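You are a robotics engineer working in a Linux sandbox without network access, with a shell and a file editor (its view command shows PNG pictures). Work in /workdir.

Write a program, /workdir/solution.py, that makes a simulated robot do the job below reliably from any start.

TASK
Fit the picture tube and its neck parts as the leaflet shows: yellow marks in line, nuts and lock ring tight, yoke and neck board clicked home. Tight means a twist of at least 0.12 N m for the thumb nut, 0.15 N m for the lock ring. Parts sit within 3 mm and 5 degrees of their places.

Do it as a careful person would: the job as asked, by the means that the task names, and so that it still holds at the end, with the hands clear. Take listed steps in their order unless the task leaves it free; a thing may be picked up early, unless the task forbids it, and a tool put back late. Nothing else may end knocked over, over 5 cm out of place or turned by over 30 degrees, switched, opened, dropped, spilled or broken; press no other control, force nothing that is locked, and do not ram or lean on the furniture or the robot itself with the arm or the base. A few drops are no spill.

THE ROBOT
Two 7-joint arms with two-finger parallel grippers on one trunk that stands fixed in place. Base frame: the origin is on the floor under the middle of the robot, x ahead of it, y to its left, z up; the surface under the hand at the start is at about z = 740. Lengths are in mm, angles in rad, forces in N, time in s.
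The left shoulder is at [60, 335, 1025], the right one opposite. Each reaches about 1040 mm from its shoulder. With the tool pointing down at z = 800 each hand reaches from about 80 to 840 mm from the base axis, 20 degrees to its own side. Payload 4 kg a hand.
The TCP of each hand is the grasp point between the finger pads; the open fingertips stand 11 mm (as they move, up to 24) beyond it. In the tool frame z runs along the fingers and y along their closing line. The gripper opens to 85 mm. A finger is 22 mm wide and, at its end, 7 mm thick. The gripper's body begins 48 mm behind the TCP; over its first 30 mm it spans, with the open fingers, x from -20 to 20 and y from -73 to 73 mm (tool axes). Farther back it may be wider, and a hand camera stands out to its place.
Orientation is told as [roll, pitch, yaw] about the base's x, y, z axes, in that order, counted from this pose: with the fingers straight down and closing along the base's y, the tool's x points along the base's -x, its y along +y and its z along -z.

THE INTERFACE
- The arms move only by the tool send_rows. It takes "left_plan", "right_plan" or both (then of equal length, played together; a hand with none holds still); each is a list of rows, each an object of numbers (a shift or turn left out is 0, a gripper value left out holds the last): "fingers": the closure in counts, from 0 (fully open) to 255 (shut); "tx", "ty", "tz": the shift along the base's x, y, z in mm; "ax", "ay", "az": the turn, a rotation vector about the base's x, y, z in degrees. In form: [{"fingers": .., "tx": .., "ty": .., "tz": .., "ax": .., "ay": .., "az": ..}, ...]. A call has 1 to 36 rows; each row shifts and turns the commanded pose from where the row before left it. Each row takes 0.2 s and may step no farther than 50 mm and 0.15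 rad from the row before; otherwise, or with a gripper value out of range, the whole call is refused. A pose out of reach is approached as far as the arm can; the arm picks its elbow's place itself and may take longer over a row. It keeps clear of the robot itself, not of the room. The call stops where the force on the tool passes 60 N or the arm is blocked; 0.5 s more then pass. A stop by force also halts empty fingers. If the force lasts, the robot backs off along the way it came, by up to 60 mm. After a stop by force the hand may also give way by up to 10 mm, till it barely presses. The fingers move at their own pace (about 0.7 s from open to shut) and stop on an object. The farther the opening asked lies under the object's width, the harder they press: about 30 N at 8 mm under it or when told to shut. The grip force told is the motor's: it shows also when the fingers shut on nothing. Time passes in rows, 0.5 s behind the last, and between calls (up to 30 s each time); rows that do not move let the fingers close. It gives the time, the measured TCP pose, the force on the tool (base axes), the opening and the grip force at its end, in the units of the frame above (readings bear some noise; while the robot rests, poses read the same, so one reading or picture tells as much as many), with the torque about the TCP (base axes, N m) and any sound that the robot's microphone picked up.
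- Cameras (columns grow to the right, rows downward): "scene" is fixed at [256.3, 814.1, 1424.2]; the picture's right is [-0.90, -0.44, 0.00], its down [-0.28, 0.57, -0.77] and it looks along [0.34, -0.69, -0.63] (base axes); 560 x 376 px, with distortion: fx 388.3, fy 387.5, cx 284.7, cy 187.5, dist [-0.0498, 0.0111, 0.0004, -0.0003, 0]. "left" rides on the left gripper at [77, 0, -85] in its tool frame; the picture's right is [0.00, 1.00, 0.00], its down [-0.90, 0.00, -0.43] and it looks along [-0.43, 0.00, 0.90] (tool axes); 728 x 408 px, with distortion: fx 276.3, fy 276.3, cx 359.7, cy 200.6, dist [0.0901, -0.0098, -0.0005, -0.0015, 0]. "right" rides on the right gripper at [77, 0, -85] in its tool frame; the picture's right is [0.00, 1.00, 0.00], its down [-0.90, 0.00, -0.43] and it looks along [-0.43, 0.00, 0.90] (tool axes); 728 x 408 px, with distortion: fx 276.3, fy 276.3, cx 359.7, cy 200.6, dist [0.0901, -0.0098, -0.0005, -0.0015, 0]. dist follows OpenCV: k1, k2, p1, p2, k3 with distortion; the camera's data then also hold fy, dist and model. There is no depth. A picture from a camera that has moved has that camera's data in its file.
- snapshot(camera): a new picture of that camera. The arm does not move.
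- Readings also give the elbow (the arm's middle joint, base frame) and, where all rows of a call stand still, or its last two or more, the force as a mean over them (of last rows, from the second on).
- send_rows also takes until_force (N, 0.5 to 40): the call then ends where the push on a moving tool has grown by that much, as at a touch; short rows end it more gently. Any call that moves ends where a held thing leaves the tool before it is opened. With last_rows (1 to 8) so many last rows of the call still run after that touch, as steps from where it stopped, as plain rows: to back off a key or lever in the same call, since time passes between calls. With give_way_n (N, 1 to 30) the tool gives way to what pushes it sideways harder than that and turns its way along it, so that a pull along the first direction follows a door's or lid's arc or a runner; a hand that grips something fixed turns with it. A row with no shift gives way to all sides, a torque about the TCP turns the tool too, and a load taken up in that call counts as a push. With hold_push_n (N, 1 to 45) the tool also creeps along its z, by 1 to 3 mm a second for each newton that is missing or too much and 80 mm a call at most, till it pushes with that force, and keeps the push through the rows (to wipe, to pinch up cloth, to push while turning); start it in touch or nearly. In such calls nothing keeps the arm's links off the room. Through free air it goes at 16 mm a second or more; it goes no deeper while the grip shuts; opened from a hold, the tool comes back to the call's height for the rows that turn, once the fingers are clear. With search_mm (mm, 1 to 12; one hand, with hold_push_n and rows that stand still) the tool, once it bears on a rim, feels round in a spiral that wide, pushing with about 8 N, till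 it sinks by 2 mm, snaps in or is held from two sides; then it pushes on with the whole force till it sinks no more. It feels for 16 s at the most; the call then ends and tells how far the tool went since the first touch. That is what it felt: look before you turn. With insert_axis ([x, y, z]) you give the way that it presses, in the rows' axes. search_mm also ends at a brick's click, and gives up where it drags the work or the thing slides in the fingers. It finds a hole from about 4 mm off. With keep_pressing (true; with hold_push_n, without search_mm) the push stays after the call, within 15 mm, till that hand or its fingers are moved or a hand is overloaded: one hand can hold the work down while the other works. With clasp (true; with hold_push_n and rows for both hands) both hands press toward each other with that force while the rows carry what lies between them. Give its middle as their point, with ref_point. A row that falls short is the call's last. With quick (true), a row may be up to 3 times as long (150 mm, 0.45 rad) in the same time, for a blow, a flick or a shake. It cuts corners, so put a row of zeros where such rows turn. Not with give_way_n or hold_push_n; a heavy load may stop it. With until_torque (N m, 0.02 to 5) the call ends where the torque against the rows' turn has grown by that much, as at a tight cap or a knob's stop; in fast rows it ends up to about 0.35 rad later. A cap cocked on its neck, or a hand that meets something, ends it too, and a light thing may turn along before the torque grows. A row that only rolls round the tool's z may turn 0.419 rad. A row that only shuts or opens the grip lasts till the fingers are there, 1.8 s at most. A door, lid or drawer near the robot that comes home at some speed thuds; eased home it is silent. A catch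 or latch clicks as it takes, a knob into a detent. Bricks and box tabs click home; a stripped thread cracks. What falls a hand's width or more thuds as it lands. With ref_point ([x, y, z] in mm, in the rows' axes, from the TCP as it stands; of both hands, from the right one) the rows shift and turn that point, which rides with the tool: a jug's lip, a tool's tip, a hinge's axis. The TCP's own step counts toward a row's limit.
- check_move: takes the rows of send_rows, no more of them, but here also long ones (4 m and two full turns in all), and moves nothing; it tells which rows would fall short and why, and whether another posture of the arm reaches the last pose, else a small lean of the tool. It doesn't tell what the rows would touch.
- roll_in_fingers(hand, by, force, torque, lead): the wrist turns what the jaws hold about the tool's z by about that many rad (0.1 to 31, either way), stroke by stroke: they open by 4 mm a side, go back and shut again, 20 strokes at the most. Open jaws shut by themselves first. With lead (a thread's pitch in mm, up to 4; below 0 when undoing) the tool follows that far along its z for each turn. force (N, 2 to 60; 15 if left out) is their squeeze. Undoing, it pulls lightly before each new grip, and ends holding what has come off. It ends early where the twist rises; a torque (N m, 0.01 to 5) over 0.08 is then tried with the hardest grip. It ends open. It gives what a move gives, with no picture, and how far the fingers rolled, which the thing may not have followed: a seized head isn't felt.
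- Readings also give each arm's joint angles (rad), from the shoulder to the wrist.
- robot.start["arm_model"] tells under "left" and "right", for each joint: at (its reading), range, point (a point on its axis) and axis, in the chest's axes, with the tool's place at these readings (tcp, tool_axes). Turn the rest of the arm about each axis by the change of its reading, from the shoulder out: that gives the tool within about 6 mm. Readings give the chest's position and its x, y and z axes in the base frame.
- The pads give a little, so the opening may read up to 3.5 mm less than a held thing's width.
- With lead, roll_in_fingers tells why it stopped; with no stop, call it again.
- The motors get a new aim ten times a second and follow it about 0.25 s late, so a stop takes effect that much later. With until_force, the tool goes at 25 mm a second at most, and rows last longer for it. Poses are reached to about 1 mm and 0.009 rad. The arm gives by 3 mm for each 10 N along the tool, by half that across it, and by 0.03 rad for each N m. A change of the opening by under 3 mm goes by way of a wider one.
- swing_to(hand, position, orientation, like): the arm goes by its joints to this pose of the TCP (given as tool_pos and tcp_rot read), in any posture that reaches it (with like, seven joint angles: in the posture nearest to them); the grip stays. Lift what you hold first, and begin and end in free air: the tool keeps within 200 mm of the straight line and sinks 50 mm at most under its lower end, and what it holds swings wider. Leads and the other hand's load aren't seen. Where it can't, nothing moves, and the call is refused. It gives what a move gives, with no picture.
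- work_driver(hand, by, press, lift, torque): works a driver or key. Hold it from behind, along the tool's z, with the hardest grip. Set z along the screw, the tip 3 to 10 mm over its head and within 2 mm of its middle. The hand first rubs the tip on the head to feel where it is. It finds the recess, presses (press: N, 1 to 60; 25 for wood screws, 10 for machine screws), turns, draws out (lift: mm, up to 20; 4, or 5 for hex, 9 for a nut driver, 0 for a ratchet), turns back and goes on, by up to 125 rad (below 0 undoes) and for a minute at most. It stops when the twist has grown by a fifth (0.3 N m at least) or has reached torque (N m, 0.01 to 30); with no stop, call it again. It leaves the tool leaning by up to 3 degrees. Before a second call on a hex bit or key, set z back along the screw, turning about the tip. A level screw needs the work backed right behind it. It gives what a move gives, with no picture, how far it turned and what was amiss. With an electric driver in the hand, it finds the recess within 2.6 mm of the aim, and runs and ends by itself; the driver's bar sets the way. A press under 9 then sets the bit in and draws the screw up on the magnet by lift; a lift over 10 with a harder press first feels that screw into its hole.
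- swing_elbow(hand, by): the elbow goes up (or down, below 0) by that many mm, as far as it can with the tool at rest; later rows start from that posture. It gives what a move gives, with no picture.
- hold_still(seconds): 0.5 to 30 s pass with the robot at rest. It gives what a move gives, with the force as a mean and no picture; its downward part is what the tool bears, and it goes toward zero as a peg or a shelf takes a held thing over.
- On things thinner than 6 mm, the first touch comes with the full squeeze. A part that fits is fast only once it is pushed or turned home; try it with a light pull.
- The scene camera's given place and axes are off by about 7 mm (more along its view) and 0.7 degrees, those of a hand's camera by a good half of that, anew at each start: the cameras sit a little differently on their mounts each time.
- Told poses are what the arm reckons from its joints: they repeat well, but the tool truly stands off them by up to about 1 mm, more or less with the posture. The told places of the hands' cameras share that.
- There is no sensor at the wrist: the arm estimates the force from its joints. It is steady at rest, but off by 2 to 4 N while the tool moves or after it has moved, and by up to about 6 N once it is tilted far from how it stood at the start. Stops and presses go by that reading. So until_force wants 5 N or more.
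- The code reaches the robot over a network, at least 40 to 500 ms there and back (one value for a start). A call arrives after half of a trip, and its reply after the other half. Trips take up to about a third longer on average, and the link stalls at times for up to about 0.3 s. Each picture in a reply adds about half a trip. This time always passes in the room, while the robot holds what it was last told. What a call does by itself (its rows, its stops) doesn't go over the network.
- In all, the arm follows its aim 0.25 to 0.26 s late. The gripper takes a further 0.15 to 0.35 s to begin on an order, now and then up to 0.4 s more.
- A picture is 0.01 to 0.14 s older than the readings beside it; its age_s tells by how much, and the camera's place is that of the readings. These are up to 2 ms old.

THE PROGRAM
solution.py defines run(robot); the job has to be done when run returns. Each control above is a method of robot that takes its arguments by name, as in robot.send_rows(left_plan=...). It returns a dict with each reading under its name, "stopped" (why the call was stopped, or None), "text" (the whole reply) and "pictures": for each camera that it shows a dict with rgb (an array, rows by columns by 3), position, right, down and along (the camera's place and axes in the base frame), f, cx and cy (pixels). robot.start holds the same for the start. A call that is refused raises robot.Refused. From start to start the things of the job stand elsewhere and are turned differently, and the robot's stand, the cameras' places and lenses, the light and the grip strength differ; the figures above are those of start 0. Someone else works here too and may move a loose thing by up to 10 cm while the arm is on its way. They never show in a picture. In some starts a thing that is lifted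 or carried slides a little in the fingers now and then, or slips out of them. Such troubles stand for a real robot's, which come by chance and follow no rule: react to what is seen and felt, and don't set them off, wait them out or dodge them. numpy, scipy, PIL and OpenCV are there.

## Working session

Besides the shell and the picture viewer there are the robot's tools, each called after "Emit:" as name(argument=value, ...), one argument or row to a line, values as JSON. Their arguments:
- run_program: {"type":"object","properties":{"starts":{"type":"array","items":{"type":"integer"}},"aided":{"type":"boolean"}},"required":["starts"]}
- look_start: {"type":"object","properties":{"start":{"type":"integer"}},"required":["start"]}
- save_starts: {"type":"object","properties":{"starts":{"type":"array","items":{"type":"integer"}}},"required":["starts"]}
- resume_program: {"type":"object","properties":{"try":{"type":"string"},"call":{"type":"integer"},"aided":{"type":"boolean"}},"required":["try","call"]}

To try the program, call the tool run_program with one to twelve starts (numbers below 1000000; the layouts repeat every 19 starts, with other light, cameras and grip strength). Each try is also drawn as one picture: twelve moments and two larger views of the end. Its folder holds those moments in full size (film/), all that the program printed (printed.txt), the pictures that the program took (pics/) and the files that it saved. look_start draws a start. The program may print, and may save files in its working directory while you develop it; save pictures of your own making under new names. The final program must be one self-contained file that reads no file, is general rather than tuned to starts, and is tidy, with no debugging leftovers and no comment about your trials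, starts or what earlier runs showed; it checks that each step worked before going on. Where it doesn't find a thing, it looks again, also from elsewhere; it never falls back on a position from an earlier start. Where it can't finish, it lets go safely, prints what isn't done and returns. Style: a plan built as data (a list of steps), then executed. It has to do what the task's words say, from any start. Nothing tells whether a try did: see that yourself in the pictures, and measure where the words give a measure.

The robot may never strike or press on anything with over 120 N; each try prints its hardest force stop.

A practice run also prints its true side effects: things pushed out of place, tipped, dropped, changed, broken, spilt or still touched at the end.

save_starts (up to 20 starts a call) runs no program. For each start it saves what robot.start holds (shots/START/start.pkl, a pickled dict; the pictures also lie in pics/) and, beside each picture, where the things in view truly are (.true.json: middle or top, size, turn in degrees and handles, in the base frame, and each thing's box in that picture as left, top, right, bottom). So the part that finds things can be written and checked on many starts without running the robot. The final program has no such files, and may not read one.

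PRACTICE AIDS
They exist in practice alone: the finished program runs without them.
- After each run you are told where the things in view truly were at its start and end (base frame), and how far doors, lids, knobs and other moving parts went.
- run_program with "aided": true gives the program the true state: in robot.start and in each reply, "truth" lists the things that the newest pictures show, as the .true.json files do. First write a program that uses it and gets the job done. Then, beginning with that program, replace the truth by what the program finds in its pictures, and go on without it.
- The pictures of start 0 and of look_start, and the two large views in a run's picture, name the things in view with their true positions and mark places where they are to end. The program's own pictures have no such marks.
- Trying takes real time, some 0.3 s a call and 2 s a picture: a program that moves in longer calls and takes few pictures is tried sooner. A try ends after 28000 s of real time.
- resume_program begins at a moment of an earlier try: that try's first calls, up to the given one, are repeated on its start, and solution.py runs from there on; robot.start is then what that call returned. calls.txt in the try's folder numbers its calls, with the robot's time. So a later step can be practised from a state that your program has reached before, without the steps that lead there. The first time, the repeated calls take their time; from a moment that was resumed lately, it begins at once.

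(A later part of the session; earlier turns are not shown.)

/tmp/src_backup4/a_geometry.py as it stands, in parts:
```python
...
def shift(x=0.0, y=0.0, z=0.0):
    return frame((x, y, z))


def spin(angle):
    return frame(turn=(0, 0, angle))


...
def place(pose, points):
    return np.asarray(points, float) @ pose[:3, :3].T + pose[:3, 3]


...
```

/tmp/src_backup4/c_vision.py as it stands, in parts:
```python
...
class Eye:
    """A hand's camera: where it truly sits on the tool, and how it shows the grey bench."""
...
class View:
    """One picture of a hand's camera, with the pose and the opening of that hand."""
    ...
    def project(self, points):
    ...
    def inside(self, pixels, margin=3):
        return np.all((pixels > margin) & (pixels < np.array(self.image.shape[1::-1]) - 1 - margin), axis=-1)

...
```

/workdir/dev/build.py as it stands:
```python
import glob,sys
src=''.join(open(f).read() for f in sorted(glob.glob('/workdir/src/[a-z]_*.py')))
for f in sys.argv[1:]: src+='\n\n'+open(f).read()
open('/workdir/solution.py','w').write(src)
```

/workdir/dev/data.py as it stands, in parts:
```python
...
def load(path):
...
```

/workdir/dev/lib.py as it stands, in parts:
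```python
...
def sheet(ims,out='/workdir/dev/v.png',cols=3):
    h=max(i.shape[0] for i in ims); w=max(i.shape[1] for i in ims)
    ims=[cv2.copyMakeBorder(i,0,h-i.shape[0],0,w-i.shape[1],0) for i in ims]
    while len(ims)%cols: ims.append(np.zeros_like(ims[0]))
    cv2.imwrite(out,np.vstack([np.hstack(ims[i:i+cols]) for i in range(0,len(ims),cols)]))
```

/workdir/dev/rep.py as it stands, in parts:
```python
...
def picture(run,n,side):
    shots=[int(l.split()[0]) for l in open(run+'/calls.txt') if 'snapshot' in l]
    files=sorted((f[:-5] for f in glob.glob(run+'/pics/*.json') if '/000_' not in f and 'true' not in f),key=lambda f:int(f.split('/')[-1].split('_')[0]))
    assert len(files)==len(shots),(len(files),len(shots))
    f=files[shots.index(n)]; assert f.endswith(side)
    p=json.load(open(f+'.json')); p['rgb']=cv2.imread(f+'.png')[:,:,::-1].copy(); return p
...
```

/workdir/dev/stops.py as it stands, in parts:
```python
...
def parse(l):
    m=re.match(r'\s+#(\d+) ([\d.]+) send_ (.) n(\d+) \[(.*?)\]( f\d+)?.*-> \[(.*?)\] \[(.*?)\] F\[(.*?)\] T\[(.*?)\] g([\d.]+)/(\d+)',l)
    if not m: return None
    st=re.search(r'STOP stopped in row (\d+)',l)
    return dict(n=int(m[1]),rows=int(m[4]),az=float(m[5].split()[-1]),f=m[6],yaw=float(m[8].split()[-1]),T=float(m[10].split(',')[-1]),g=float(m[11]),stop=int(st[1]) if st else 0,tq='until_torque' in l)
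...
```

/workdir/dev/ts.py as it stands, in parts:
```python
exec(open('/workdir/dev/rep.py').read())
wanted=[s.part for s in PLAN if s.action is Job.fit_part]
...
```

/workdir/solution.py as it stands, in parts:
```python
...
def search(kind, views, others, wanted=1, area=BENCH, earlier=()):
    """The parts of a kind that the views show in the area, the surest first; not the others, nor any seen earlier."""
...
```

```bash
cd /workdir; grep -v '^   #' runs/030_start90/log.txt | cut -c1-190 | head -30; grep -E '^   #' runs/030_start90/log.txt | cut -c1-190 | head -22
```

```text
STEP green ring 2 fit_part #0 t0
   choose right direct=False lean 90 heading 200>205 strain 0.00 0.00 cpu0.9
   sight @2 green ring [ 426.1 -207.1  767.1] y88.3 t90.2 | err [ 1.1 -0.1  1.1] dy38 truetilt 90 foot 734.0 moved [0.5 0.4] 0.87(c0.94 e0.86) 0.38(c0.65 e0.17) cpu0.4
   choose right direct=False lean 90 heading 200>205 strain 0.00 0.00 cpu0.6
   sight @4 green ring [ 425.7 -206.9  766.3] y87.5 t89.6 | err [0.7 0.1 0.3] dy38 truetilt 90 foot 734.0 moved [0.9 0.9] 0.86(c0.95 e0.80) 0.33(c0.61 e0.10) cpu0.4
   grasp
   set_down
   choose right direct=False lean 90 heading 205>198 strain 0.00 0.14 cpu0.5
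   sight @17 green ring [383.4 124.7 745.5] y65.3 t9.2 | err [ 0.4 -0.3  3.5] dy1 truetilt 180 foot 740.0 moved [14.6 56.4] 0.95(c0.96 e0.97) cpu0.2
   choose left direct=True lean 0 heading 228>298 strain 0.02 0.21 cpu0.3
   sight @20 green ring [383.6 124.5 742. ] y64.2 t0.0 | err [ 0.6 -0.5  0. ] dy0 truetilt 180 foot 740.0 moved [4.1 9.2] 0.88(c0.95 e0.85) 0.89(c0.96 e0.84) cpu0.3
   choose left direct=True lean 0 heading 233>298 strain 0.42 0.21 cpu0.3
   sight @22 green ring [383.2 124.2 742. ] y64.0 t0.0 | err [ 0.2 -0.8  0. ] dy-0 truetilt 180 foot 740.0 moved [0.4 0.3] 0.92(c0.96 e0.92) 0.92(c0.96 e0.92) cpu0.4
   grasp
   put
   check_held @30 green ring [602.7  62.2 943.2] y136.8 t0.6 | err [-0.3 -0.8 -0.8] dy-0 truetilt 180 foot 942.0 change [-0.7 -0.8  0. ] [-0.5  0.1  0.2] 0.95(c0.97 e0.97) 0.79(c0.86 e0.85) 
   check_work @30 tube [606.2  58.7 838.3] y176.5 t0.1 | err [-0.8 -0.3 -0.7] dy0 truetilt 0 foot 746.0 change [-0.1 -0.2 -0.1] [ 0.2  0.1 -0.1] e0.57 n362 cpu1.5
   check_held @34 green ring [602.7  61.9 907.4] y136.7 t0.4 | err [-0.3 -0.1 -1.6] dy1 truetilt 179 foot 906.0 change [ 0.1  0.5 -0.3] [0.1 0.1 0.2] 0.90(c0.93 e0.95) 0.76(c0.85 e0.78) 0.71
   check_work @34 tube [606.4  59.1 838.4] y176.5 t0.0 | err [-0.6  0.1 -0.6] dy0 truetilt 0 foot 746.0 change [0.2 0.5 0.1] [-0.1 -0.   0. ] e0.66 n363 cpu1.4
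   check_work @41 tube [606.5  58.9 838. ] y176.5 t0.0 | err [-0.5 -0.1 -1. ] dy0 truetilt 0 foot 746.0 change [ 0.1 -0.3 -0.4] [0. 0. 0.] e0.59 n343 cpu1.4
   check_seated @41 green ring [603.3  61.9 883.9] y136.5 t0.0 | err [-0.7 -1.1 -0.1] dy0 truetilt 180 foot 882.0 0.88(c0.97 e0.81) 0.73(c0.88 e0.65) 0.71(c0.87 e0.64) off [ 0.7 10.7] turned
STEP lock ring fit_part #41 t1366
   choose right direct=True lean 8 heading 221>202 strain 0.18 0.03 cpu0.1
   sight @44 lock ring [ 561.9 -268.6  752.5] y0.0 t0.0 | err [ 0.9 -0.6 -1.5] dy-0 truetilt 0 foot 748.0 moved [1.1 0. ] 0.84(c0.89 e0.90) 0.86(c0.89 e0.92) cpu0.4
   choose right direct=True lean 8 heading 221>202 strain 0.18 0.03 cpu0.1
   sight @46 lock ring [ 562.2 -268.4  752.9] y0.0 t0.0 | err [ 1.2 -0.4 -1.1] dy-0 truetilt 0 foot 748.0 moved [0.5 0. ] 0.86(c0.91 e0.89) 0.86(c0.91 e0.89) cpu0.3
   grasp
   put
   check_held @52 lock ring [607.1  59.  947.6] y11.6 t0.6 | err [ 1.1 -1.  -1.4] dy-0 truetilt 0 foot 943.0 change [-0.3 -0.1 -0.4] [-0.4  0.3 -0. ] 0.65(c0.80 e0.63) 0.63(c0.85 e0.48) cpu0
   check_work @52 tube [607.7  59.4 838.4] y176.3 t0.1 | err [ 0.7  0.4 -0.6] dy0 truetilt 0 foot 746.0 change [1.2 0.5 0.4] [ 0.   0.  -0.1] e0.58 n264 cpu1.5
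   #1 1300.2 send_ r n6 [  0.7   0.1   0.3  -0.3  -0.1 -39.6] f74  -> [ 426.5 -207.5  891.2] [   0.     0.1 -160.8] F[ 1.3 -1.7  1.2] T[0.21, 0.22, 0.08] g60.4/0 q[ -5  26 -32 110  18  49 -1
   #3 1303.7 send_ r n9 [ 11.6  15.1 -63.7 -23.2  32.3  28.4] f206  -> [ 437.9 -192.8  826.8] [   0.4  -38.3 -130.3] F[ 1.  -2.2  0.3] T[0.12, 0.2, -0.01] g16.3/0 q[ 15  57 -28  77  30  92  
   #5 1304.9 send_ r n1 [ 0.3  0.2 -0.1  0.4  0.5 -0.7]  -> [ 438.9 -192.6  827. ] [  -0.4  -38.4 -130.3] F[ 0.8 -1.1  1. ] T[-0.03, 0.04, -0.01] g16.3/0 q[ 15  58 -28  76  30  92   0]  
   #6 1305.7 send_ r n1 [-0.8  0.  -0.3  0.  -0.   0. ]  -> [ 437.4 -192.4  827. ] [  -0.4  -38.4 -130.3] F[ 1.2 -1.7  0.1] T[0.01, 0.16, -0.03] g16.3/0 q[ 15  58 -28  76  30  92   0]  
   #7 1306.5 send_ r n1 [ 0.7 -0.2 -0.3  0.  -0.   0. ]  -> [ 437.8 -192.6  826.8] [  -0.4  -38.4 -130.4] F[ 0.8 -1.5  0.6] T[0.04, 0.06, 0.01] g16.3/0 q[ 15  58 -28  76  30  92   0]  
   #8 1308.3 send_ r n6 [  0.4  -0.1 -29.4   0.   -0.   -0. ] {'until_force': 8} -> [ 439.1 -192.7  796.8] [  -0.4  -38.5 -130.3] F[ 0.2 -3.1 -0.2] T[0.08, 0.13, -0.14] g16.3/0 q[ 14  61 -29
   #9 1309.0 send_ r n1 [-0.9  0.1  0.6  0.  -0.  -0. ]  -> [ 438.3 -193.1  798.2] [  -0.4  -38.4 -130.4] F[ 0.2 -2.2  0.6] T[0.13, 0.06, -0.11] g16.3/0 q[ 14  61 -29  76  31  90  -1]  
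   #10 1310.6 send_ r n1 [0 0 0 0 0 0] f255  -> [ 437.9 -192.2  798. ] [  -0.4  -38.4 -130.4] F[ 0.4 -1.7  0.6] T[0.05, 0.07, -0.14] g4.0/29 q[ 14  61 -29  76  31  90  -1]  
   #11 1312.2 send_ r n4 [ 0.  0. 25.  0. -0. -0.]  -> [ 438.7 -192.   822.6] [  -0.4  -38.4 -130.4] F[ 0.8 -1.2 -0.9] T[-0.08, 0.2, -0.15] g4.0/29 q[ 14  58 -29  76  30  92  -1]  
   #12 1315.5 send_ r n13 [-45.6 306.2 -12.   51.8   9.8  -3.9]  -> [393.2 113.7 810.9] [ -39.8    0.1 -119.9] F[ 1.3 -0.8 -1.2] T[0.1, 0.15, -0.05] g4.0/29 q[ 13  70 -50  67   9  69  13]  
   #13 1318.4 send_ r n10 [  0.    0.  -29.3  -0.   -0.    0. ] {'until_force': 6} -> [393.7 112.8 786.2] [ -39.8    0.  -119.9] F[ 1.3 -0.5 -2.7] T[0.07, 0.33, -0.08] g4.0/29 q[ 14  72 -49 
   #14 1319.5 send_ r n1 [0 0 0 0 0 0] f206  -> [393.5 113.4 786.4] [ -39.8    0.  -119.9] F[ 2.2 -0.7 -1.5] T[0.01, 0.34, -0.04] g16.1/0 q[ 14  72 -49  67  10  67  14]  
   #15 1320.3 send_ r n1 [ 0.  0. 17. -0. -0.  0.]  -> [393.7 113.8 803.6] [ -39.8    0.1 -119.9] F[-0.1 -0.4 -1.7] T[0.09, 0.0, -0.17] g16.1/0 q[ 13  70 -50  67   9  68  14]  
   #16 1323.7 send_ r n10 [-18.   14.8  71.8 -32.8 -27.  -41.1] f74  -> [374.3 128.7 875.2] [  -0.2   -0.1 -164.6] F[ 0.9 -0.9  1.2] T[0.05, 0.18, 0.15] g60.4/0 q[ 43  44 -23  76  18  63 -53
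   #18 1329.7 send_ r n20 [  95.7 -628.7  204.8   -0.1   -0.2   72.8]  -> [ 471.2 -498.9 1080.2] [ -0.1  -0.1 -91.7] F[ 1.3 -1.4  0.2] T[0.18, 0.15, -0.02] g60.4/0 q[-39  20 -25  77   9  84 
   #19 1335.8 send_ l n27 [ -87.2 -375.  -226.3    0.    -0.3  155.2] f74  -> [382.6 124.  851.5] [   0.1    0.1 -113. ] F[ 1.  -0.9 -0.8] T[0.22, -0.03, 0.18] g60.0/0 q[ 38  26   8 115  -5 
   #21 1339.7 send_ l n9 [ -1.   -3.5 -75.5   0.    0.2 -47.8] f86  -> [381.8 120.9 775.6] [  -0.1   -0.1 -160.9] F[ 0.6  0.2 -0.6] T[-0.12, 0.04, -0.02] g55.9/0 q[ 30  36  -3 118   4  27 -5
   #23 1340.9 send_ l n1 [-0.4 -0.7  0.4 -0.  -0.  -0. ]  -> [380.6 120.9 775.8] [  -0.1   -0.1 -160.9] F[1.2 0.3 0.5] T[-0.06, 0.1, -0.12] g55.9/0 q[ 30  36  -3 118   4  27 -56]  
   #24 1341.7 send_ l n1 [ 0.8 -0.7  0.2 -0.  -0.  -0. ]  -> [382.3 120.2 776. ] [  -0.1   -0.1 -160.9] F[ 1.4 -0.7 -0.1] T[0.1, 0.21, -0.11] g55.9/0 q[ 30  36  -3 118   4  27 -56]  
   #25 1342.5 send_ l n1 [-0.9  0.  -0.  -0.  -0.  -0. ]  -> [381.2 119.8 775.7] [  -0.1   -0.1 -160.9] F[ 2.7 -0.7  0.3] T[0.08, 0.43, -0.13] g55.9/0 q[ 31  36  -3 118   4  27 -56]  
   #26 1343.6 send_ l n3 [  0.2   0.4 -13.7  -0.   -0.   -0. ] {'until_force': 8} -> [381.  120.1 762.3] [  -0.2   -0.2 -160.9] F[ 0.1 -0.5  1.7] T[-0.06, 0.03, 0.02] g55.9/0 q[ 31  38  -3 1
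   #27 1345.0 send_ l n1 [0 0 0 0 0 0] f160  -> [381.1 120.1 762.6] [  -0.1   -0.1 -160.9] F[-0.3 -0.3  1.6] T[-0.02, 0.01, 0.04] g40.4/27 q[ 31  38  -3 118   4  24 -56]  
```

```bash
cd /workdir; python3 dev/build.py; wc solution.py; awk 'length>120' solution.py; python3 -m pyflakes solution.py 2>&1 | head; python3 - <<'EOF'
import ast,re,collections
s=open('/workdir/solution.py').read(); t=ast.parse(s)
names=collections.Counter(re.findall(r'[A-Za-z_]\w*',s))
defs=[n.name for n in ast.walk(t) if isinstance(n,(ast.FunctionDef,ast.ClassDef))]+[x.id for n in t.body if isinstance(n,ast.Assign) for tg in n.targets for x in ast.walk(tg) if isinstance(x,ast.Name)]
print('unused',[d for d in defs if names[d]<2])
print([l for l in s.splitlines() if re.search(r'truth|open\(|pickle|debug|start \d|trial|TODO|print\(',l)])
EOF
cat src/c_vision.py
```

```text
  1881  11934 100446 solution.py
python3.13: No module named pyflakes
unused []
['Thread = namedtuple("Thread", "pitch opening torque trial")', '            angle = thread.trial if trying else min(sweep, to_go() + 45)', '                print(f"{step.label}: {setback}")', '        print(trouble)', '    print("Not done: " + ", ".join(f"{step.label} ({step.action.__name__})" for step in left) if left else "Done.")']


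# ----------------------------------------------------------------------------------------------------- sight

MOUNT = np.array([[0, -0.9026, -0.4305, 77], [1, 0, 0, 0], [0, -0.4305, 0.9026, -85], [0, 0, 0, 1]])


def likeness(colour, rgb):
    """From 0 to 1: how well each white-balanced pixel (grey bench = 1) agrees with a named colour."""
    if colour not in COLOURS or not rgb.size:
        return np.ones(rgb.shape[:-1], np.float32)
    hue, saturation, value = cv2.cvtColor(rgb.reshape(-1, 1, 3), cv2.COLOR_RGB2HSV)[:, 0].T
    saturation = saturation * np.minimum(value / 0.45, 1)
    best = -1
    for hues, (pale, deep), (dark, bright) in COLOURS[colour]:
        margins = [(saturation - pale) / min(0.1, abs(pale)), (deep - saturation) / 0.1,
                   (value - dark) / 0.15, (bright - value) / 0.15]
        if hues:
            margins.append(2 - 4 * abs(wrap(hue - sum(hues) / 2)) / (hues[1] - hues[0]))
        best = np.maximum(best, np.min(margins, axis=0))
    return np.clip(0.5 + best, 0, 1).reshape(rgb.shape[:-1])


class Eye:
    """A hand's camera: where it truly sits on the tool, and how it shows the grey bench."""

    def __init__(self):
        self.mount = MOUNT.copy()
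        self.grey = np.full(3, 150, np.float32)

    def balance(self, views):
        """The hand's own black tells the colour cast roughly; the bench, where it has that cast, tells the rest."""
        hand = np.concatenate([view.image[4::8, 4::8][view.on_hand[:len(view.image[4::8]), :len(view.image[0, 4::8])]]
                               for view in views]).mean(axis=0)
        bench = np.array(list(itertools.product(range(400, 750, 6), range(-300, 300, 6), [TABLE])), float)
        spots = [(view, view.project(bench)) for view in views]
        pixels = np.concatenate([view.sample(at[view.shows(at)][None])[0] for view, at in spots]) * self.grey + 1
        pixels = pixels[(pixels[:, 1] > 70) & (pixels.max(axis=1) < 240)]
        chroma = np.log(pixels[:, ::2] / pixels[:, 1:2])
        cast = np.log(hand[::2] / hand[1]) + (-0.02, 0.05)
        for width in (0.08, 0.05):
            off = np.linalg.norm(chroma - cast, axis=1)
            grey = off <= max(width, np.percentile(off, 5))
            cast = np.median(chroma[grey], axis=0)
        self.grey = (np.median(pixels[grey, 1]) * np.exp([cast[0], 0, cast[1]])).astype(np.float32)


class View:
    """One picture of a hand's camera, with the pose and the opening of that hand."""

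    def __init__(self, eye, picture, gap):
        self.eye, self.gap, self.maps = eye, gap, {}
        self.image = picture["rgb"].astype(np.float32)
        told = np.eye(4)
        told[:3] = np.c_[picture["right"], picture["down"], picture["along"], picture["position"]]
        self.tool = told @ inverse(MOUNT)
        self.tool[:3, :3] = Rotation.from_matrix(self.tool[:3, :3]).as_matrix()
        self.lens = np.array([[picture["f"], 0, picture["cx"]], [0, picture.get("fy", picture["f"]), picture["cy"]],
                              [0, 0, 1]])
        self.dist = np.array(picture.get("dist", np.zeros(5)), float)

    @property
    def camera(self):
        return self.tool @ self.eye.mount

    def project(self, points):
        local = place(inverse(self.camera), points)
        x, y = (np.clip(local[..., k] / np.maximum(local[..., 2], 1), -1.8, 1.8) for k in (0, 1))
        k1, k2, p1, p2, k3 = self.dist
        r = np.minimum(x * x + y * y, 3.0)
        gain = 1 + r * (k1 + r * (k2 + r * k3))
        bent = np.stack([x * gain + 2 * p1 * x * y + p2 * (r + 2 * x * x),
                         y * gain + 2 * p2 * x * y + p1 * (r + 2 * y * y)], axis=-1)
        return bent * np.diag(self.lens)[:2] + self.lens[:2, 2]

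    def rays(self, pixels):
        flat = cv2.undistortPointsIter(np.reshape(pixels, (-1, 1, 2)).astype(float), self.lens, self.dist, None, None,
                                       (cv2.TERM_CRITERIA_COUNT, 12, 0)).reshape(-1, 2)
        return unit(np.c_[flat, np.ones(len(flat))] @ self.camera[:3, :3].T)

    def inside(self, pixels, margin=3):
        return np.all((pixels > margin) & (pixels < np.array(self.image.shape[1::-1]) - 1 - margin), axis=-1)

    def on_hand(self):
        """For each square of 8 pixels, whether it shows the hand itself."""
        pixels = np.dstack(np.meshgrid(*[np.arange(4, size + 8, 8) for size in self.image.shape[1::-1]]))
        met, _ = gripper(round(self.gap)).cast(self.tool, self.camera[:3, 3], self.rays(pixels))
        return (met >= 0).reshape(pixels.shape[:2])

    def clear_of_hand(self):
        return cv2.dilate(self.on_hand.astype(np.uint8), np.ones((3, 3))) == 0

    def shows(self, pixels):
        """Which pixels lie in the picture and clear of the hand."""
        inside = self.inside(pixels)
        cell = np.where(inside[..., None], pixels // 8, 0).astype(int)
        return inside & self.clear_of_hand[cell[..., 1], cell[..., 0]]

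    def unshaded(self):
        """The picture, brightened where the surroundings are dark: white stays white in the hand's shadow."""
        brightness = cv2.GaussianBlur((self.image / self.eye.grey).max(axis=2), (0, 0), 1.5)
        level = cv2.morphologyEx(brightness, cv2.MORPH_OPEN, np.ones((35, 35)))
        return self.image / np.clip(cv2.GaussianBlur(level, (0, 0), 5), 0.65, 1)[..., None]

    def sample(self, pixels, unshaded=False):
        """The white-balanced colours at a table of pixels."""
        if not pixels.size:
            return np.zeros((*pixels.shape[:2], 3), np.float32)
        return cv2.remap(self.unshaded if unshaded else self.image, pixels.astype(np.float32), None, cv2.INTER_LINEAR,
                         None, cv2.BORDER_REPLICATE) / self.eye.grey

    def like(self, colour, pixels):
        """How well these pixels agree with a named colour."""
        if colour not in self.maps:
            image = self.unshaded if colour == "white" else self.image
            smooth = cv2.GaussianBlur(image, (0, 0), 1.2 if colour == "glass" else 0.5)
            self.maps[colour] = (255 * likeness(colour, smooth / self.eye.grey)).astype(np.uint8)
        columns, rows = (np.clip(pixels[..., k] + 0.5, 0, self.image.shape[1 - k] - 1).astype(int) for k in (0, 1))
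        return self.maps[colour][rows, columns] / 255

    def hidden(self, points, others=(), by_hand=True):
        """Which points lie behind this view's own hand, or behind the other (model, pose) pairs."""
        origin = self.camera[:3, 3]
        rays, depth = unit(points - origin), np.linalg.norm(points - origin, axis=1)
        screens = list(others) + [(gripper(round(self.gap)), self.tool)] * by_hand
        return np.any([model.cast(pose, origin, rays)[1] < depth - 1 for model, pose in screens]
                      + [np.zeros(len(points), bool)], axis=0)


Outline = namedtuple("Outline", "view index points normals inner outer")


def outline(view, model, pose, others=(), by_hand=True, most=300, clear=1.8):
    """The model's edge points that show in the view with one colour inside and another outside."""
    origin = view.camera[:3, 3]
    sight = place(inverse(pose), origin) - model.points
    index = np.flatnonzero(((sight * model.faces).sum(axis=1) > 0) != ((sight * model.others).sum(axis=1) > 0))
    points = place(pose, model.points[index])
    keep = view.inside(view.project(points))
    index, points = index[keep], points[keep]
    across = unit(np.cross(points - origin, model.tangents[index] @ pose[:3, :3].T))
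    depth = np.linalg.norm(points - origin, axis=1)
    step = across * depth[:, None] / view.lens[0, 0]
    beside = np.concatenate([points + k * step for k in (-0.4, 0.4, -clear, clear)])
    met, far = (result.reshape(4, -1) for result in model.cast(pose, origin, unit(beside - origin)))
    colours = model.colours[met]
    flip = met[1] == model.owners[index]
    keep = ((met[0] == model.owners[index]) != flip) & (colours[0] != colours[1]) & (far[:2].min(axis=0) > depth - 8)
    keep &= (colours[0] == colours[2]) & (colours[1] == colours[3])
    keep[keep] &= ~(view.hidden(points[keep] + 2 * step[keep], others, by_hand)
                    | view.hidden(points[keep] - 2 * step[keep], others, by_hand))
    keep = np.flatnonzero(keep)[::1 + keep.sum() // most]
    index, points, flip, step = index[keep], points[keep], flip[keep], step[keep]
    pixels = view.project(points)
    along = unit(view.project(points + model.tangents[index] @ pose[:3, :3].T * 0.1) - pixels)
    normals = along[:, ::-1] * (1, -1)
    outward = ((view.project(points + step) - pixels) * normals).sum(axis=1) * np.where(flip, -1, 1)
    inner, outer = np.where(flip, colours[1::-1, keep], colours[:2, keep])
    return Outline(view, index, points, normals * np.sign(outward)[:, None], inner, outer)


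def trace(line, reach):
    """Looks up to `reach` pixels across each outline point for its edge: the pixels found, and weights (0: none)."""
    pixels = line.view.project(line.points)
    if not len(pixels):
        return pixels, np.zeros(0)
    steps = np.arange(-reach - 2.5, reach + 2.6, 0.5)
    across = pixels[:, None] + steps[:, None] * line.normals[:, None]
    along = line.normals[:, None, ::-1] * (1, -1)
    profile = sum(line.view.sample(across + k * along, "white" in line.inner) for k in (-0.8, 0, 0.8)) / 3
    slope = np.linalg.norm(profile[:, 2:] - profile[:, :-2], axis=2)
    before, here, after = slope[:, 2:-4], slope[:, 3:-3], slope[:, 4:-2]
    inner, outer = profile[:, :-8], profile[:, 8:]
    contrast = np.linalg.norm(outer - inner, axis=2) / (0.3 + np.maximum(inner, outer).max(axis=2))
    agrees = np.ones(here.shape)
    for colour in np.unique(np.r_[line.inner, line.outer]):
        for side, pixels_there in ((line.inner, inner), (line.outer, outer)):
            if (side == colour).any():
                agrees[side == colour] *= 0.1 + 0.9 * likeness(colour, pixels_there[side == colour])
        bare = (line.inner == colour) & (line.outer == "")
        if bare.any() and colour in COLOURS and colour not in BENCH_LIKE:
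            agrees[bare] *= 1 - 0.8 * likeness(colour, outer[bare])
    strength = agrees * np.clip(contrast / 0.3, 0, 1) * (here >= before) * (here > after) * (here > 0.03)
    best = np.argmax(strength * np.sqrt(here) * np.exp(-(steps[4:-4] / (reach + 1)) ** 2), axis=1)
    before, here, after, strength = (a[np.arange(len(best)), best] for a in (before, here, after, strength))
    offset = steps[4:-4][best] + 0.25 * np.clip((after - before) / (2 * here - after - before + 1e-9), -1, 1)
    return pixels + offset[:, None] * line.normals, np.where(strength > 0.15, strength, 0)


def sensitivity(line, points, about):
    """How far each point moves along its normal in the picture, for shifts and turns in the frame `about`."""
    pixels = line.view.project(points)
    pull = np.stack([((line.view.project(points + 0.1 * axis) - pixels) * line.normals).sum(axis=1) * 10
                     for axis in about[:3, :3].T], axis=1)
    return np.c_[pull, np.radians(np.cross(place(inverse(about), points), pull))]


def misses(line, reach):
    """How far each traced edge lies from its outline point, in pixels, and its weight."""
    found, weight = trace(line, reach)
    miss = ((found - line.view.project(line.points)) * line.normals).sum(axis=1)
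    return miss, weight * np.clip(1 - (miss / (0.8 * reach + 0.4)) ** 2, 0, 1) ** 2


def nudged(pose, about, step):
    """The pose after a step (shift and turn) in the frame `about`."""
    return about @ frame(step[:3], step[3:]) @ inverse(about) @ pose


Sighting = namedtuple("Sighting", "pose edges count")


def fit(pieces, pose, views, slack, others=(), reaches=(4, 3, 3, 2, 2), pivot=None):
    """Fits the outline of a rigid group to the views; pieces are its (model, pose within the group) pairs.

    slack is how far the given pose may plausibly be off: along and about the axes of the pivot frame.
    Returns the pose, and the share and the number of outline points that lie on an edge.
    """
    pivot = shift(*pose[:3, 3]) if pivot is None else pivot
    stiffness, total = 1 / np.square(np.asarray(slack, float)), np.zeros(6)
    for reach in reaches:
        placed = [(model, pose @ within) for model, within in pieces]
        normal, pull, on_edge = np.diag(stiffness), -stiffness * total, []
        for view, piece in itertools.product(views, placed):
            screens = list(others) + [other for other in placed if other is not piece]
            line = outline(view, *piece, screens, clear=1.8 if reach < 4 else 0.4)
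            miss, weight = misses(line, reach)
            slopes = sensitivity(line, line.points, pivot)
            on_edge += list((weight > 0) & (abs(miss) < 1.2))
            normal = normal + slopes.T @ (slopes * weight[:, None])
            pull = pull + slopes.T @ (weight * miss)
        step = np.linalg.solve(normal, pull)
        pose, total = nudged(pose, pivot, step), total + step
    return Sighting(pose, np.sum(on_edge) / max(len(on_edge), 1), len(on_edge))


def find_fingers(eye, views):
    """Shifts the camera on its mount to where the outline of its own fingers lies on the clearest edges."""
    across = np.array(list(itertools.product(np.arange(-12, 12.1, 0.5), repeat=2)))
    depths = np.arange(-20, 21, 2)
    scores = np.zeros((len(depths), len(across)))
    for view in views:
        line = outline(view, gripper(round(view.gap, 1)), view.tool, by_hand=False, most=120)
        slope = np.dstack(np.gradient(np.log(10 + cv2.GaussianBlur(view.image.mean(axis=2), (0, 0), 1.2)))[::-1])
        for score, depth in zip(scores, depths):
            points = line.points - depth * view.camera[:3, 2]
            pixels = view.project(points)
            moves = np.array([view.project(points - axis) - pixels for axis in view.camera[:3, :2].T])
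            moved = (pixels + np.tensordot(across, moves, 1)).astype(np.float32)
            there = cv2.remap(slope, moved, None, cv2.INTER_LINEAR)
            score += np.tanh(abs((there * line.normals).sum(axis=2)) / 0.08).sum(axis=1)
    depth, place_across = np.unravel_index(scores.argmax(), scores.shape)
    eye.mount = eye.mount @ shift(*across[place_across], depths[depth])


def calibrate(eye, views, front):
    """Finds the camera's true place on the tool from its own fingers and from the front, seen from several sides."""
    find_fingers(eye, views)
    front = fit([(FRONT, np.eye(4))], front, views, (10, 10, 3, 0.01, 0.01, 3), reaches=(10, 8, 6, 4)).pose
    stiffness = 1 / np.square([3, 3, 3, 0.5, 0.5, 0.5, 10, 10, 0.5, 0.1, 0.1, 3, 0.05, 0.05, 0.15, 0.05, 0.05, 0.05])
    fingers, total = np.eye(4), np.zeros(18)
    for reach in (4, 3, 3, 2, 2, 2):
        normal, pull = np.diag(stiffness), -stiffness * total
        for view in views:
            hand = view.tool @ fingers
            for column, about, line in ((6, front, outline(view, FRONT, front)),
                                        (12, hand, outline(view, gripper(round(view.gap, 1)), hand, by_hand=False))):
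                miss, weight = misses(line, reach)
                slopes = np.zeros((len(miss), 18))
                slopes[:, :6] = -sensitivity(line, line.points, view.camera)
                slopes[:, column:column + 6] = sensitivity(line, line.points, about)
                normal += slopes.T @ (slopes * weight[:, None]) / 4
                pull += slopes.T @ (weight * miss) / 4
        step = np.linalg.solve(normal, pull)
        total += step
        eye.mount, front, fingers = (pose @ frame(part[:3], part[3:])
                                     for pose, part in zip((eye.mount, front, fingers), step.reshape(3, 6)))
    return front
```

```bash
cd /workdir; sed -i 's/pitch opening torque trial/pitch opening torque probe/; s/thread\.trial/thread.probe/' src/g_job.py; python3 dev/build.py; python3 -c "import ast;ast.parse(open('solution.py').read())"; grep -c trial solution.py; md5sum solution.py; cp solution.py /tmp/clean_v1.py
```

```text
0
4458843e185967c4343286dd9381cfc8  solution.py
```

Emit:
run_program(
  starts=[93,94,102,95],
)

```text
start 93: the program ran to its end; ended at 1179 s after 488 calls; force stops 0; side effects: none; picture: runs/031_start93/film.png
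truly, at the start (base frame, mm): television front middle [544.0, -43.0, 760.0], turned -171.0 degrees; picture tube middle [708.0, 327.0, 841.0], turned 91.0 degrees; purple magnet ring middle [491.0, -206.0, 758.0], turned 80.0 degrees; purple magnet ring middle [549.0, -304.0, 758.0], turned -100.0 degrees; white magnet ring middle [430.0, -206.0, 758.0], turned 92.0 degrees; white magnet ring middle [490.0, -304.0, 758.0], turned -88.0 degrees; green magnet ring middle [431.0, -304.0, 758.0], turned -76.0 degrees; green magnet ring middle [549.0, -206.0, 758.0], turned 104.0 degrees; thumb nut middle [487.0, 176.0, 749.0], turned -150.0 degrees; thumb nut middle [632.0, 111.0, 749.0], turned 122.0 degrees; thumb nut middle [442.0, 171.0, 749.0], turned -155.0 degrees; thumb nut middle [379.0, 150.0, 749.0], turned 142.0 degrees; deflection yoke middle [525.0, -418.0, 777.0], turned -19.0 degrees; lock ring middle [741.0, 71.0, 746.0], turned -39.0 degrees; neck board middle [665.0, -344.0, 762.0], turned 143.0 degrees; tube board middle [557.0, 319.0, 747.0], turned -100.0 degrees
truly, at the end (base frame, mm): television front middle [544.0, -44.0, 760.0], turned -171.0 degrees; picture tube middle [568.0, -39.0, 839.0], turned -170.0 degrees; purple magnet ring middle [565.0, -42.0, 864.0], turned -150.0 degrees; purple magnet ring middle [569.0, -44.0, 868.0], turned -90.0 degrees; white magnet ring middle [573.0, -42.0, 872.0], turned -30.0 degrees; white magnet ring middle [572.0, -37.0, 876.0], turned 30.0 degrees; green magnet ring middle [564.0, -37.0, 884.0], turned 150.0 degrees; green magnet ring middle [568.0, -35.0, 880.0], turned 89.0 degrees; thumb nut middle [637.0, 36.0, 777.0], turned -177.0 degrees; thumb nut middle [500.0, -116.0, 777.0],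 turned 64.0 degrees; thumb nut middle [479.0, 10.0, 777.0], turned 147.0 degrees; thumb nut middle [658.0, -90.0, 777.0], turned 70.0 degrees; deflection yoke middle [568.0, -39.0, 863.0], turned -171.0 degrees; lock ring middle [568.0, -39.0, 892.0], turned -71.0 degrees; neck board middle [568.0, -39.0, 936.0], turned -170.0 degrees; pilot bulb middle [650.0, 510.0, 765.0], turned -90.0 degrees
Done.

start 94: the program ran to its end; ended at 1277 s after 522 calls; force stops 0; side effects: none; picture: runs/031_start94/film.png
truly, at the start (base frame, mm): television front middle [598.0, 26.0, 760.0], turned 0.0 degrees; picture tube middle [670.0, 280.0, 846.0], turned -90.0 degrees; purple magnet ring middle [541.0, -206.0, 758.0], turned 80.0 degrees; purple magnet ring middle [599.0, -304.0, 758.0], turned -100.0 degrees; white magnet ring middle [480.0, -206.0, 758.0], turned 92.0 degrees; white magnet ring middle [540.0, -304.0, 758.0], turned -88.0 degrees; green magnet ring middle [481.0, -304.0, 758.0], turned -76.0 degrees; green magnet ring middle [599.0, -206.0, 758.0], turned 104.0 degrees; thumb nut middle [547.0, 285.0, 757.0], turned -58.0 degrees; thumb nut middle [544.0, 418.0, 749.0], turned 60.0 degrees; thumb nut middle [529.0, 149.0, 749.0], turned -18.0 degrees; thumb nut middle [432.0, 256.0, 749.0], turned 27.0 degrees; deflection yoke middle [636.0, -387.0, 777.0], turned -119.0 degrees; lock ring middle [791.0, -20.0, 746.0], turned 174.0 degrees; neck board middle [483.0, -113.0, 754.0], turned 29.0 degrees; tube board middle [620.0, 280.0, 747.0], turned -90.0 degrees
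truly, at the end (base frame, mm): television front middle [596.0, 27.0, 760.0], turned 0.0 degrees; picture tube middle [571.0, 27.0, 839.0], turned 0.0 degrees; purple magnet ring middle [575.0, 28.0, 864.0], turned 20.0 degrees; purple magnet ring middle [573.0, 31.0, 868.0], turned 79.0 degrees; white magnet ring middle [568.0, 30.0, 872.0], turned 140.0 degrees; white magnet ring middle [567.0, 25.0, 876.0], turned -160.0 degrees; green magnet ring middle [575.0, 24.0, 884.0], turned -41.0 degrees; green magnet ring middle [570.0, 23.0, 880.0], turned -100.0 degrees; thumb nut middle [491.0, -36.0, 777.0], turned -128.0 degrees; thumb nut middle [651.0, -37.0, 777.0], turned 14.0 degrees; thumb nut middle [652.0, 91.0, 777.0], turned -63.0 degrees; thumb nut middle [492.0, 92.0, 777.0], turned -23.0 degrees; deflection yoke middle [571.0, 27.0, 863.0], turned 0.0 degrees; lock ring middle [571.0, 27.0, 892.0], turned 177.0 degrees; neck board middle [571.0, 27.0, 936.0], turned 0.0 degrees; pilot bulb middle [700.0, 510.0, 765.0], turned -90.0 degrees
nut 3: the nut isn't where it was
Done.

start 102: the program ran to its end; ended at 1193 s after 493 calls; force stops 0; side effects: none; picture: runs/031_start102/film.png
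truly, at the start (base frame, mm): television front middle [495.0, 4.0, 760.0], turned 100.0 degrees; picture tube middle [596.0, 375.0, 843.0], turned 84.0 degrees; purple magnet ring middle [441.0, -206.0, 758.0], turned 80.0 degrees; purple magnet ring middle [499.0, -304.0, 758.0], turned -100.0 degrees; white magnet ring middle [380.0, -206.0, 758.0], turned 92.0 degrees; white magnet ring middle [440.0, -304.0, 758.0], turned -88.0 degrees; green magnet ring middle [381.0, -304.0, 758.0], turned -76.0 degrees; green magnet ring middle [499.0, -206.0, 758.0], turned 104.0 degrees; thumb nut middle [364.0, -1.0, 749.0], turned -41.0 degrees; thumb nut middle [665.0, 198.0, 757.0], turned 32.0 degrees; thumb nut middle [446.0, 443.0, 749.0], turned -179.0 degrees; thumb nut middle [487.0, 258.0, 757.0], turned 0.0 degrees; deflection yoke middle [685.0, -157.0, 781.0], turned -171.0 degrees; lock ring middle [563.0, -378.0, 746.0], turned 9.0 degrees; neck board middle [428.0, -413.0, 754.0], turned 80.0 degrees; ring board middle [510.0, -255.0, 749.0], turned -90.0 degrees
truly, at the end (base frame, mm): television front middle [496.0, 5.0, 760.0], turned 99.0 degrees; picture tube middle [500.0, -19.0, 839.0], turned 99.0 degrees; purple magnet ring middle [498.0, -14.0, 864.0], turned 119.0 degrees; purple magnet ring middle [495.0, -19.0, 868.0], turned 179.0 degrees; white magnet ring middle [498.0, -23.0, 872.0], turned -121.0 degrees; white magnet ring middle [503.0, -23.0, 876.0], turned -61.0 degrees; green magnet ring middle [502.0, -15.0, 884.0], turned 59.0 degrees; green magnet ring middle [505.0, -19.0, 880.0], turned -1.0 degrees; thumb nut middle [424.0, 49.0, 777.0], turned -59.0 degrees; thumb nut middle [550.0, 69.0, 777.0], turned -20.0 degrees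; thumb nut middle [450.0, -109.0, 777.0], turned 78.0 degrees; thumb nut middle [576.0, -89.0, 777.0], turned -57.0 degrees; deflection yoke middle [500.0, -19.0, 863.0], turned 99.0 degrees; lock ring middle [500.0, -19.0, 892.0], turned 33.0 degrees; neck board middle [500.0, -19.0, 936.0], turned 100.0 degrees; pilot bulb middle [600.0, 510.0, 765.0], turned -90.0 degrees
Done.

start 95: the program ran to its end; ended at 1303 s after 517 calls; force stops 0; side effects: none; picture: runs/031_start95/film.png
truly, at the start (base frame, mm): television front middle [574.0, 56.0, 760.0], turned 148.0 degrees; picture tube middle [696.0, 385.0, 846.0], turned 148.0 degrees; purple magnet ring middle [541.0, -156.0, 758.0], turned 80.0 degrees; purple magnet ring middle [599.0, -254.0, 758.0], turned -100.0 degrees; white magnet ring middle [480.0, -156.0, 758.0], turned 92.0 degrees; white magnet ring middle [540.0, -254.0, 758.0], turned -88.0 degrees; green magnet ring middle [481.0, -254.0, 758.0], turned -76.0 degrees; green magnet ring middle [599.0, -156.0, 758.0], turned 104.0 degrees; thumb nut middle [461.0, 465.0, 749.0], turned -14.0 degrees; thumb nut middle [423.0, 331.0, 749.0], turned -141.0 degrees; thumb nut middle [467.0, 397.0, 749.0], turned -43.0 degrees; thumb nut middle [790.0, 227.0, 749.0], turned 45.0 degrees; deflection yoke middle [799.0, -47.0, 777.0], turned 39.0 degrees; lock ring middle [720.0, -165.0, 754.0], turned 66.0 degrees; neck board middle [624.0, -364.0, 754.0], turned -42.0 degrees; ring board middle [610.0, -205.0, 749.0], turned -90.0 degrees
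truly, at the end (base frame, mm): television front middle [575.0, 56.0, 760.0], turned 148.0 degrees; picture tube middle [598.0, 43.0, 839.0], turned 148.0 degrees; purple magnet ring middle [593.0, 45.0, 864.0], turned 168.0 degrees; purple magnet ring middle [595.0, 40.0, 868.0], turned -131.0 degrees; white magnet ring middle [600.0, 39.0, 872.0], turned -71.0 degrees; green magnet ring middle [596.0, 48.0, 884.0], turned 108.0 degrees; thumb nut middle [631.0, -53.0, 777.0], turned -102.0 degrees; thumb nut middle [698.0, 55.0, 777.0], turned 119.0 degrees; thumb nut middle [562.0, 140.0, 777.0], turned -116.0 degrees; thumb nut middle [495.0, 31.0, 777.0], turned -20.0 degrees; deflection yoke middle [598.0, 43.0, 863.0], turned 148.0 degrees; lock ring middle [598.0, 43.0, 892.0], turned 62.0 degrees; neck board middle [598.0, 43.0, 936.0], turned 148.0 degrees; tube board middle [620.0, 330.0, 747.0], turned -90.0 degrees; red plug middle [697.0, -568.0, 745.0], turned -85.0 degrees; red loom middle [720.0, -486.0, 743.0]
green ring 2: the green ring slipped from the fingers
Done.
```

```bash
cd /workdir; ls runs/031_start95 runs/031_start95/film; ls runs/031_start95/pics | tail -8; tail -5 runs/031_start95/calls.txt | cut -c1-200
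```

```text
runs/031_start95:
calls.txt
film
film.png
pics
printed.txt
solution.py

runs/031_start95/film:
00_0s.png
01_44s.png
02_113s.png
03_168s.png
04_238s.png
05_332s.png
06_412s.png
07_582s.png
08_806s.png
09_995s.png
10_1165s.png
11_1303s.png
555_right.json
555_right.png
560_right.json
560_right.png
563_right.json
563_right.png
571_right.json
571_right.png
513 1294.0 s send_rows
514 1295.2 s send_rows
515 1296.4 s send_rows
516 1296.5 s snapshot
517 1303.1 s send_rows
```

View /workdir/runs/031_start95/film.png

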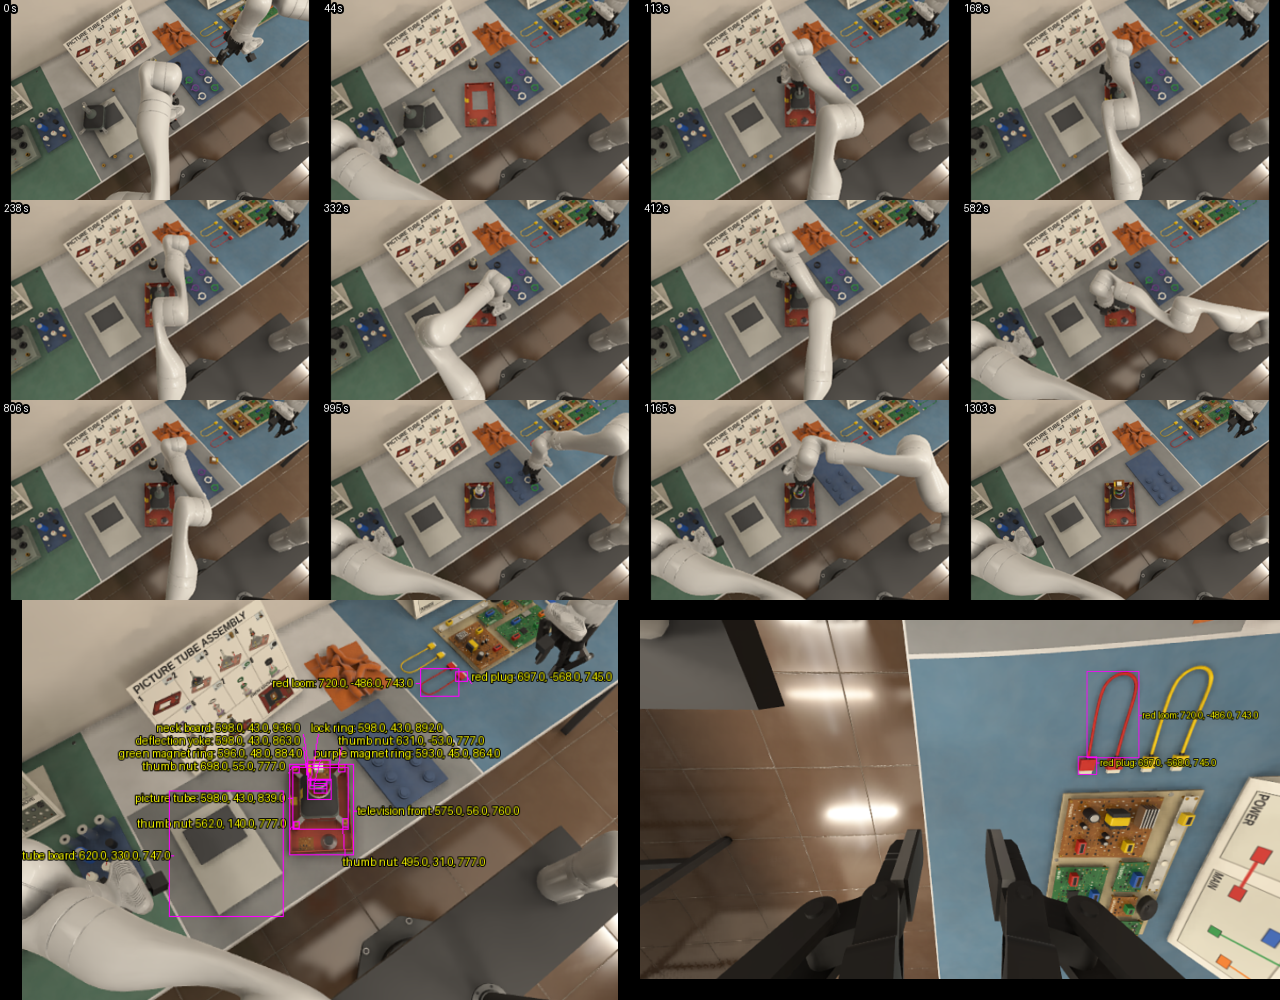

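```bash
cd /workdir; cat > dev/tabs.py <<'EOF'
# usage: tabs.py run x y yaw [k ...]: draws where the six rings belong into the k-th last pictures of a run
exec(open('/workdir/dev/rep.py').read())
run=sys.argv[1]; x,y,yaw=map(float,sys.argv[2:5]); ks=[int(k) for k in sys.argv[5:]] or [5,6,7,8,9,10]
files=sorted((f[:-5] for f in glob.glob(run+'/pics/*.json') if '/000_' not in f and 'true' not in f),key=lambda f:int(f.split('/')[-1].split('_')[0]))
ims=[]
for k in ks:
    f=files[-k]; p=json.load(open(f+'.json')); p['rgb']=cv2.imread(f+'.png')[:,:,::-1].copy()
    v=View(Eye(),p,50); c=v.project(np.array([x,y,876.]))
    b=[int(max(c[0]-90,0)),int(max(c[1]-90,0))]; im=p['rgb'][b[1]:b[1]+180,b[0]:b[0]+180,::-1]; im=cv2.resize(im,None,fx=2.3,fy=2.3,interpolation=cv2.INTER_CUBIC)
    for i in range(6):
        q=v.project(place(shift(x,y,866+4*i)@spin(yaw+20+60*i),[(31,0,0),(40,0,0)])); q=((q-b)*2.3).astype(int)
        cv2.line(im,tuple(q[0]),tuple(q[1]),(0,255,255),1); cv2.putText(im,'PPWWGG'[i]+str(i%2+1),tuple(q[1]),0,0.45,(0,255,255),1)
    ims.append(im)
sheet(ims)
EOF
python3 dev/tabs.py runs/031_start95 598 43 148 1 6 7 8 9 12
```

```text
Traceback (most recent call last):
  File "/workdir/dev/tabs.py", line 9, in <module>
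    b=[int(max(c[0]-90,0)),int(max(c[1]-90,0))]; im=p['rgb'][b[1]:b[1]+180,b[0]:b[0]+180,::-1]; im=cv2.resize(im,None,fx=2.3,fy=2.3,interpolation=cv2.INTER_CUBIC)
                                                                                                   ~~~~~~~~~~^^^^^^^^^^^^^^^^^^^^^^^^^^^^^^^^^^^^^^^^^^^^^^^^^^^^^
cv2.error: OpenCV(4.12.0) /io/opencv/modules/imgproc/src/resize.cpp:4208: error: (-215:Assertion failed) !ssize.empty() in function 'resize'
```

View /workdir/dev/v.png

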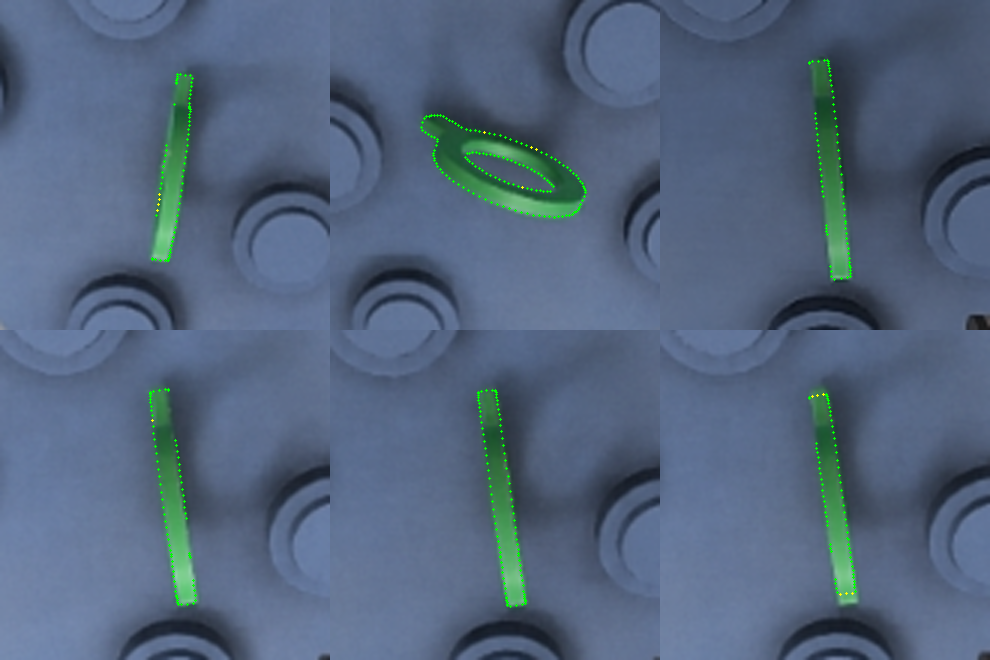

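```bash
cd /workdir; python3 - <<'EOF'
s=open('dev/tabs.py').read()
s=s.replace("    b=[int","    if not v.inside(c,30): continue\n    b=[int")
s=s.replace("sheet(ims)","sheet(ims[:6])")
open('dev/tabs.py','w').write(s)
EOF
python3 dev/tabs.py runs/031_start95 598 43 148 1 2 3 6 7 8 9 10 12
```

```text
(no output)
```

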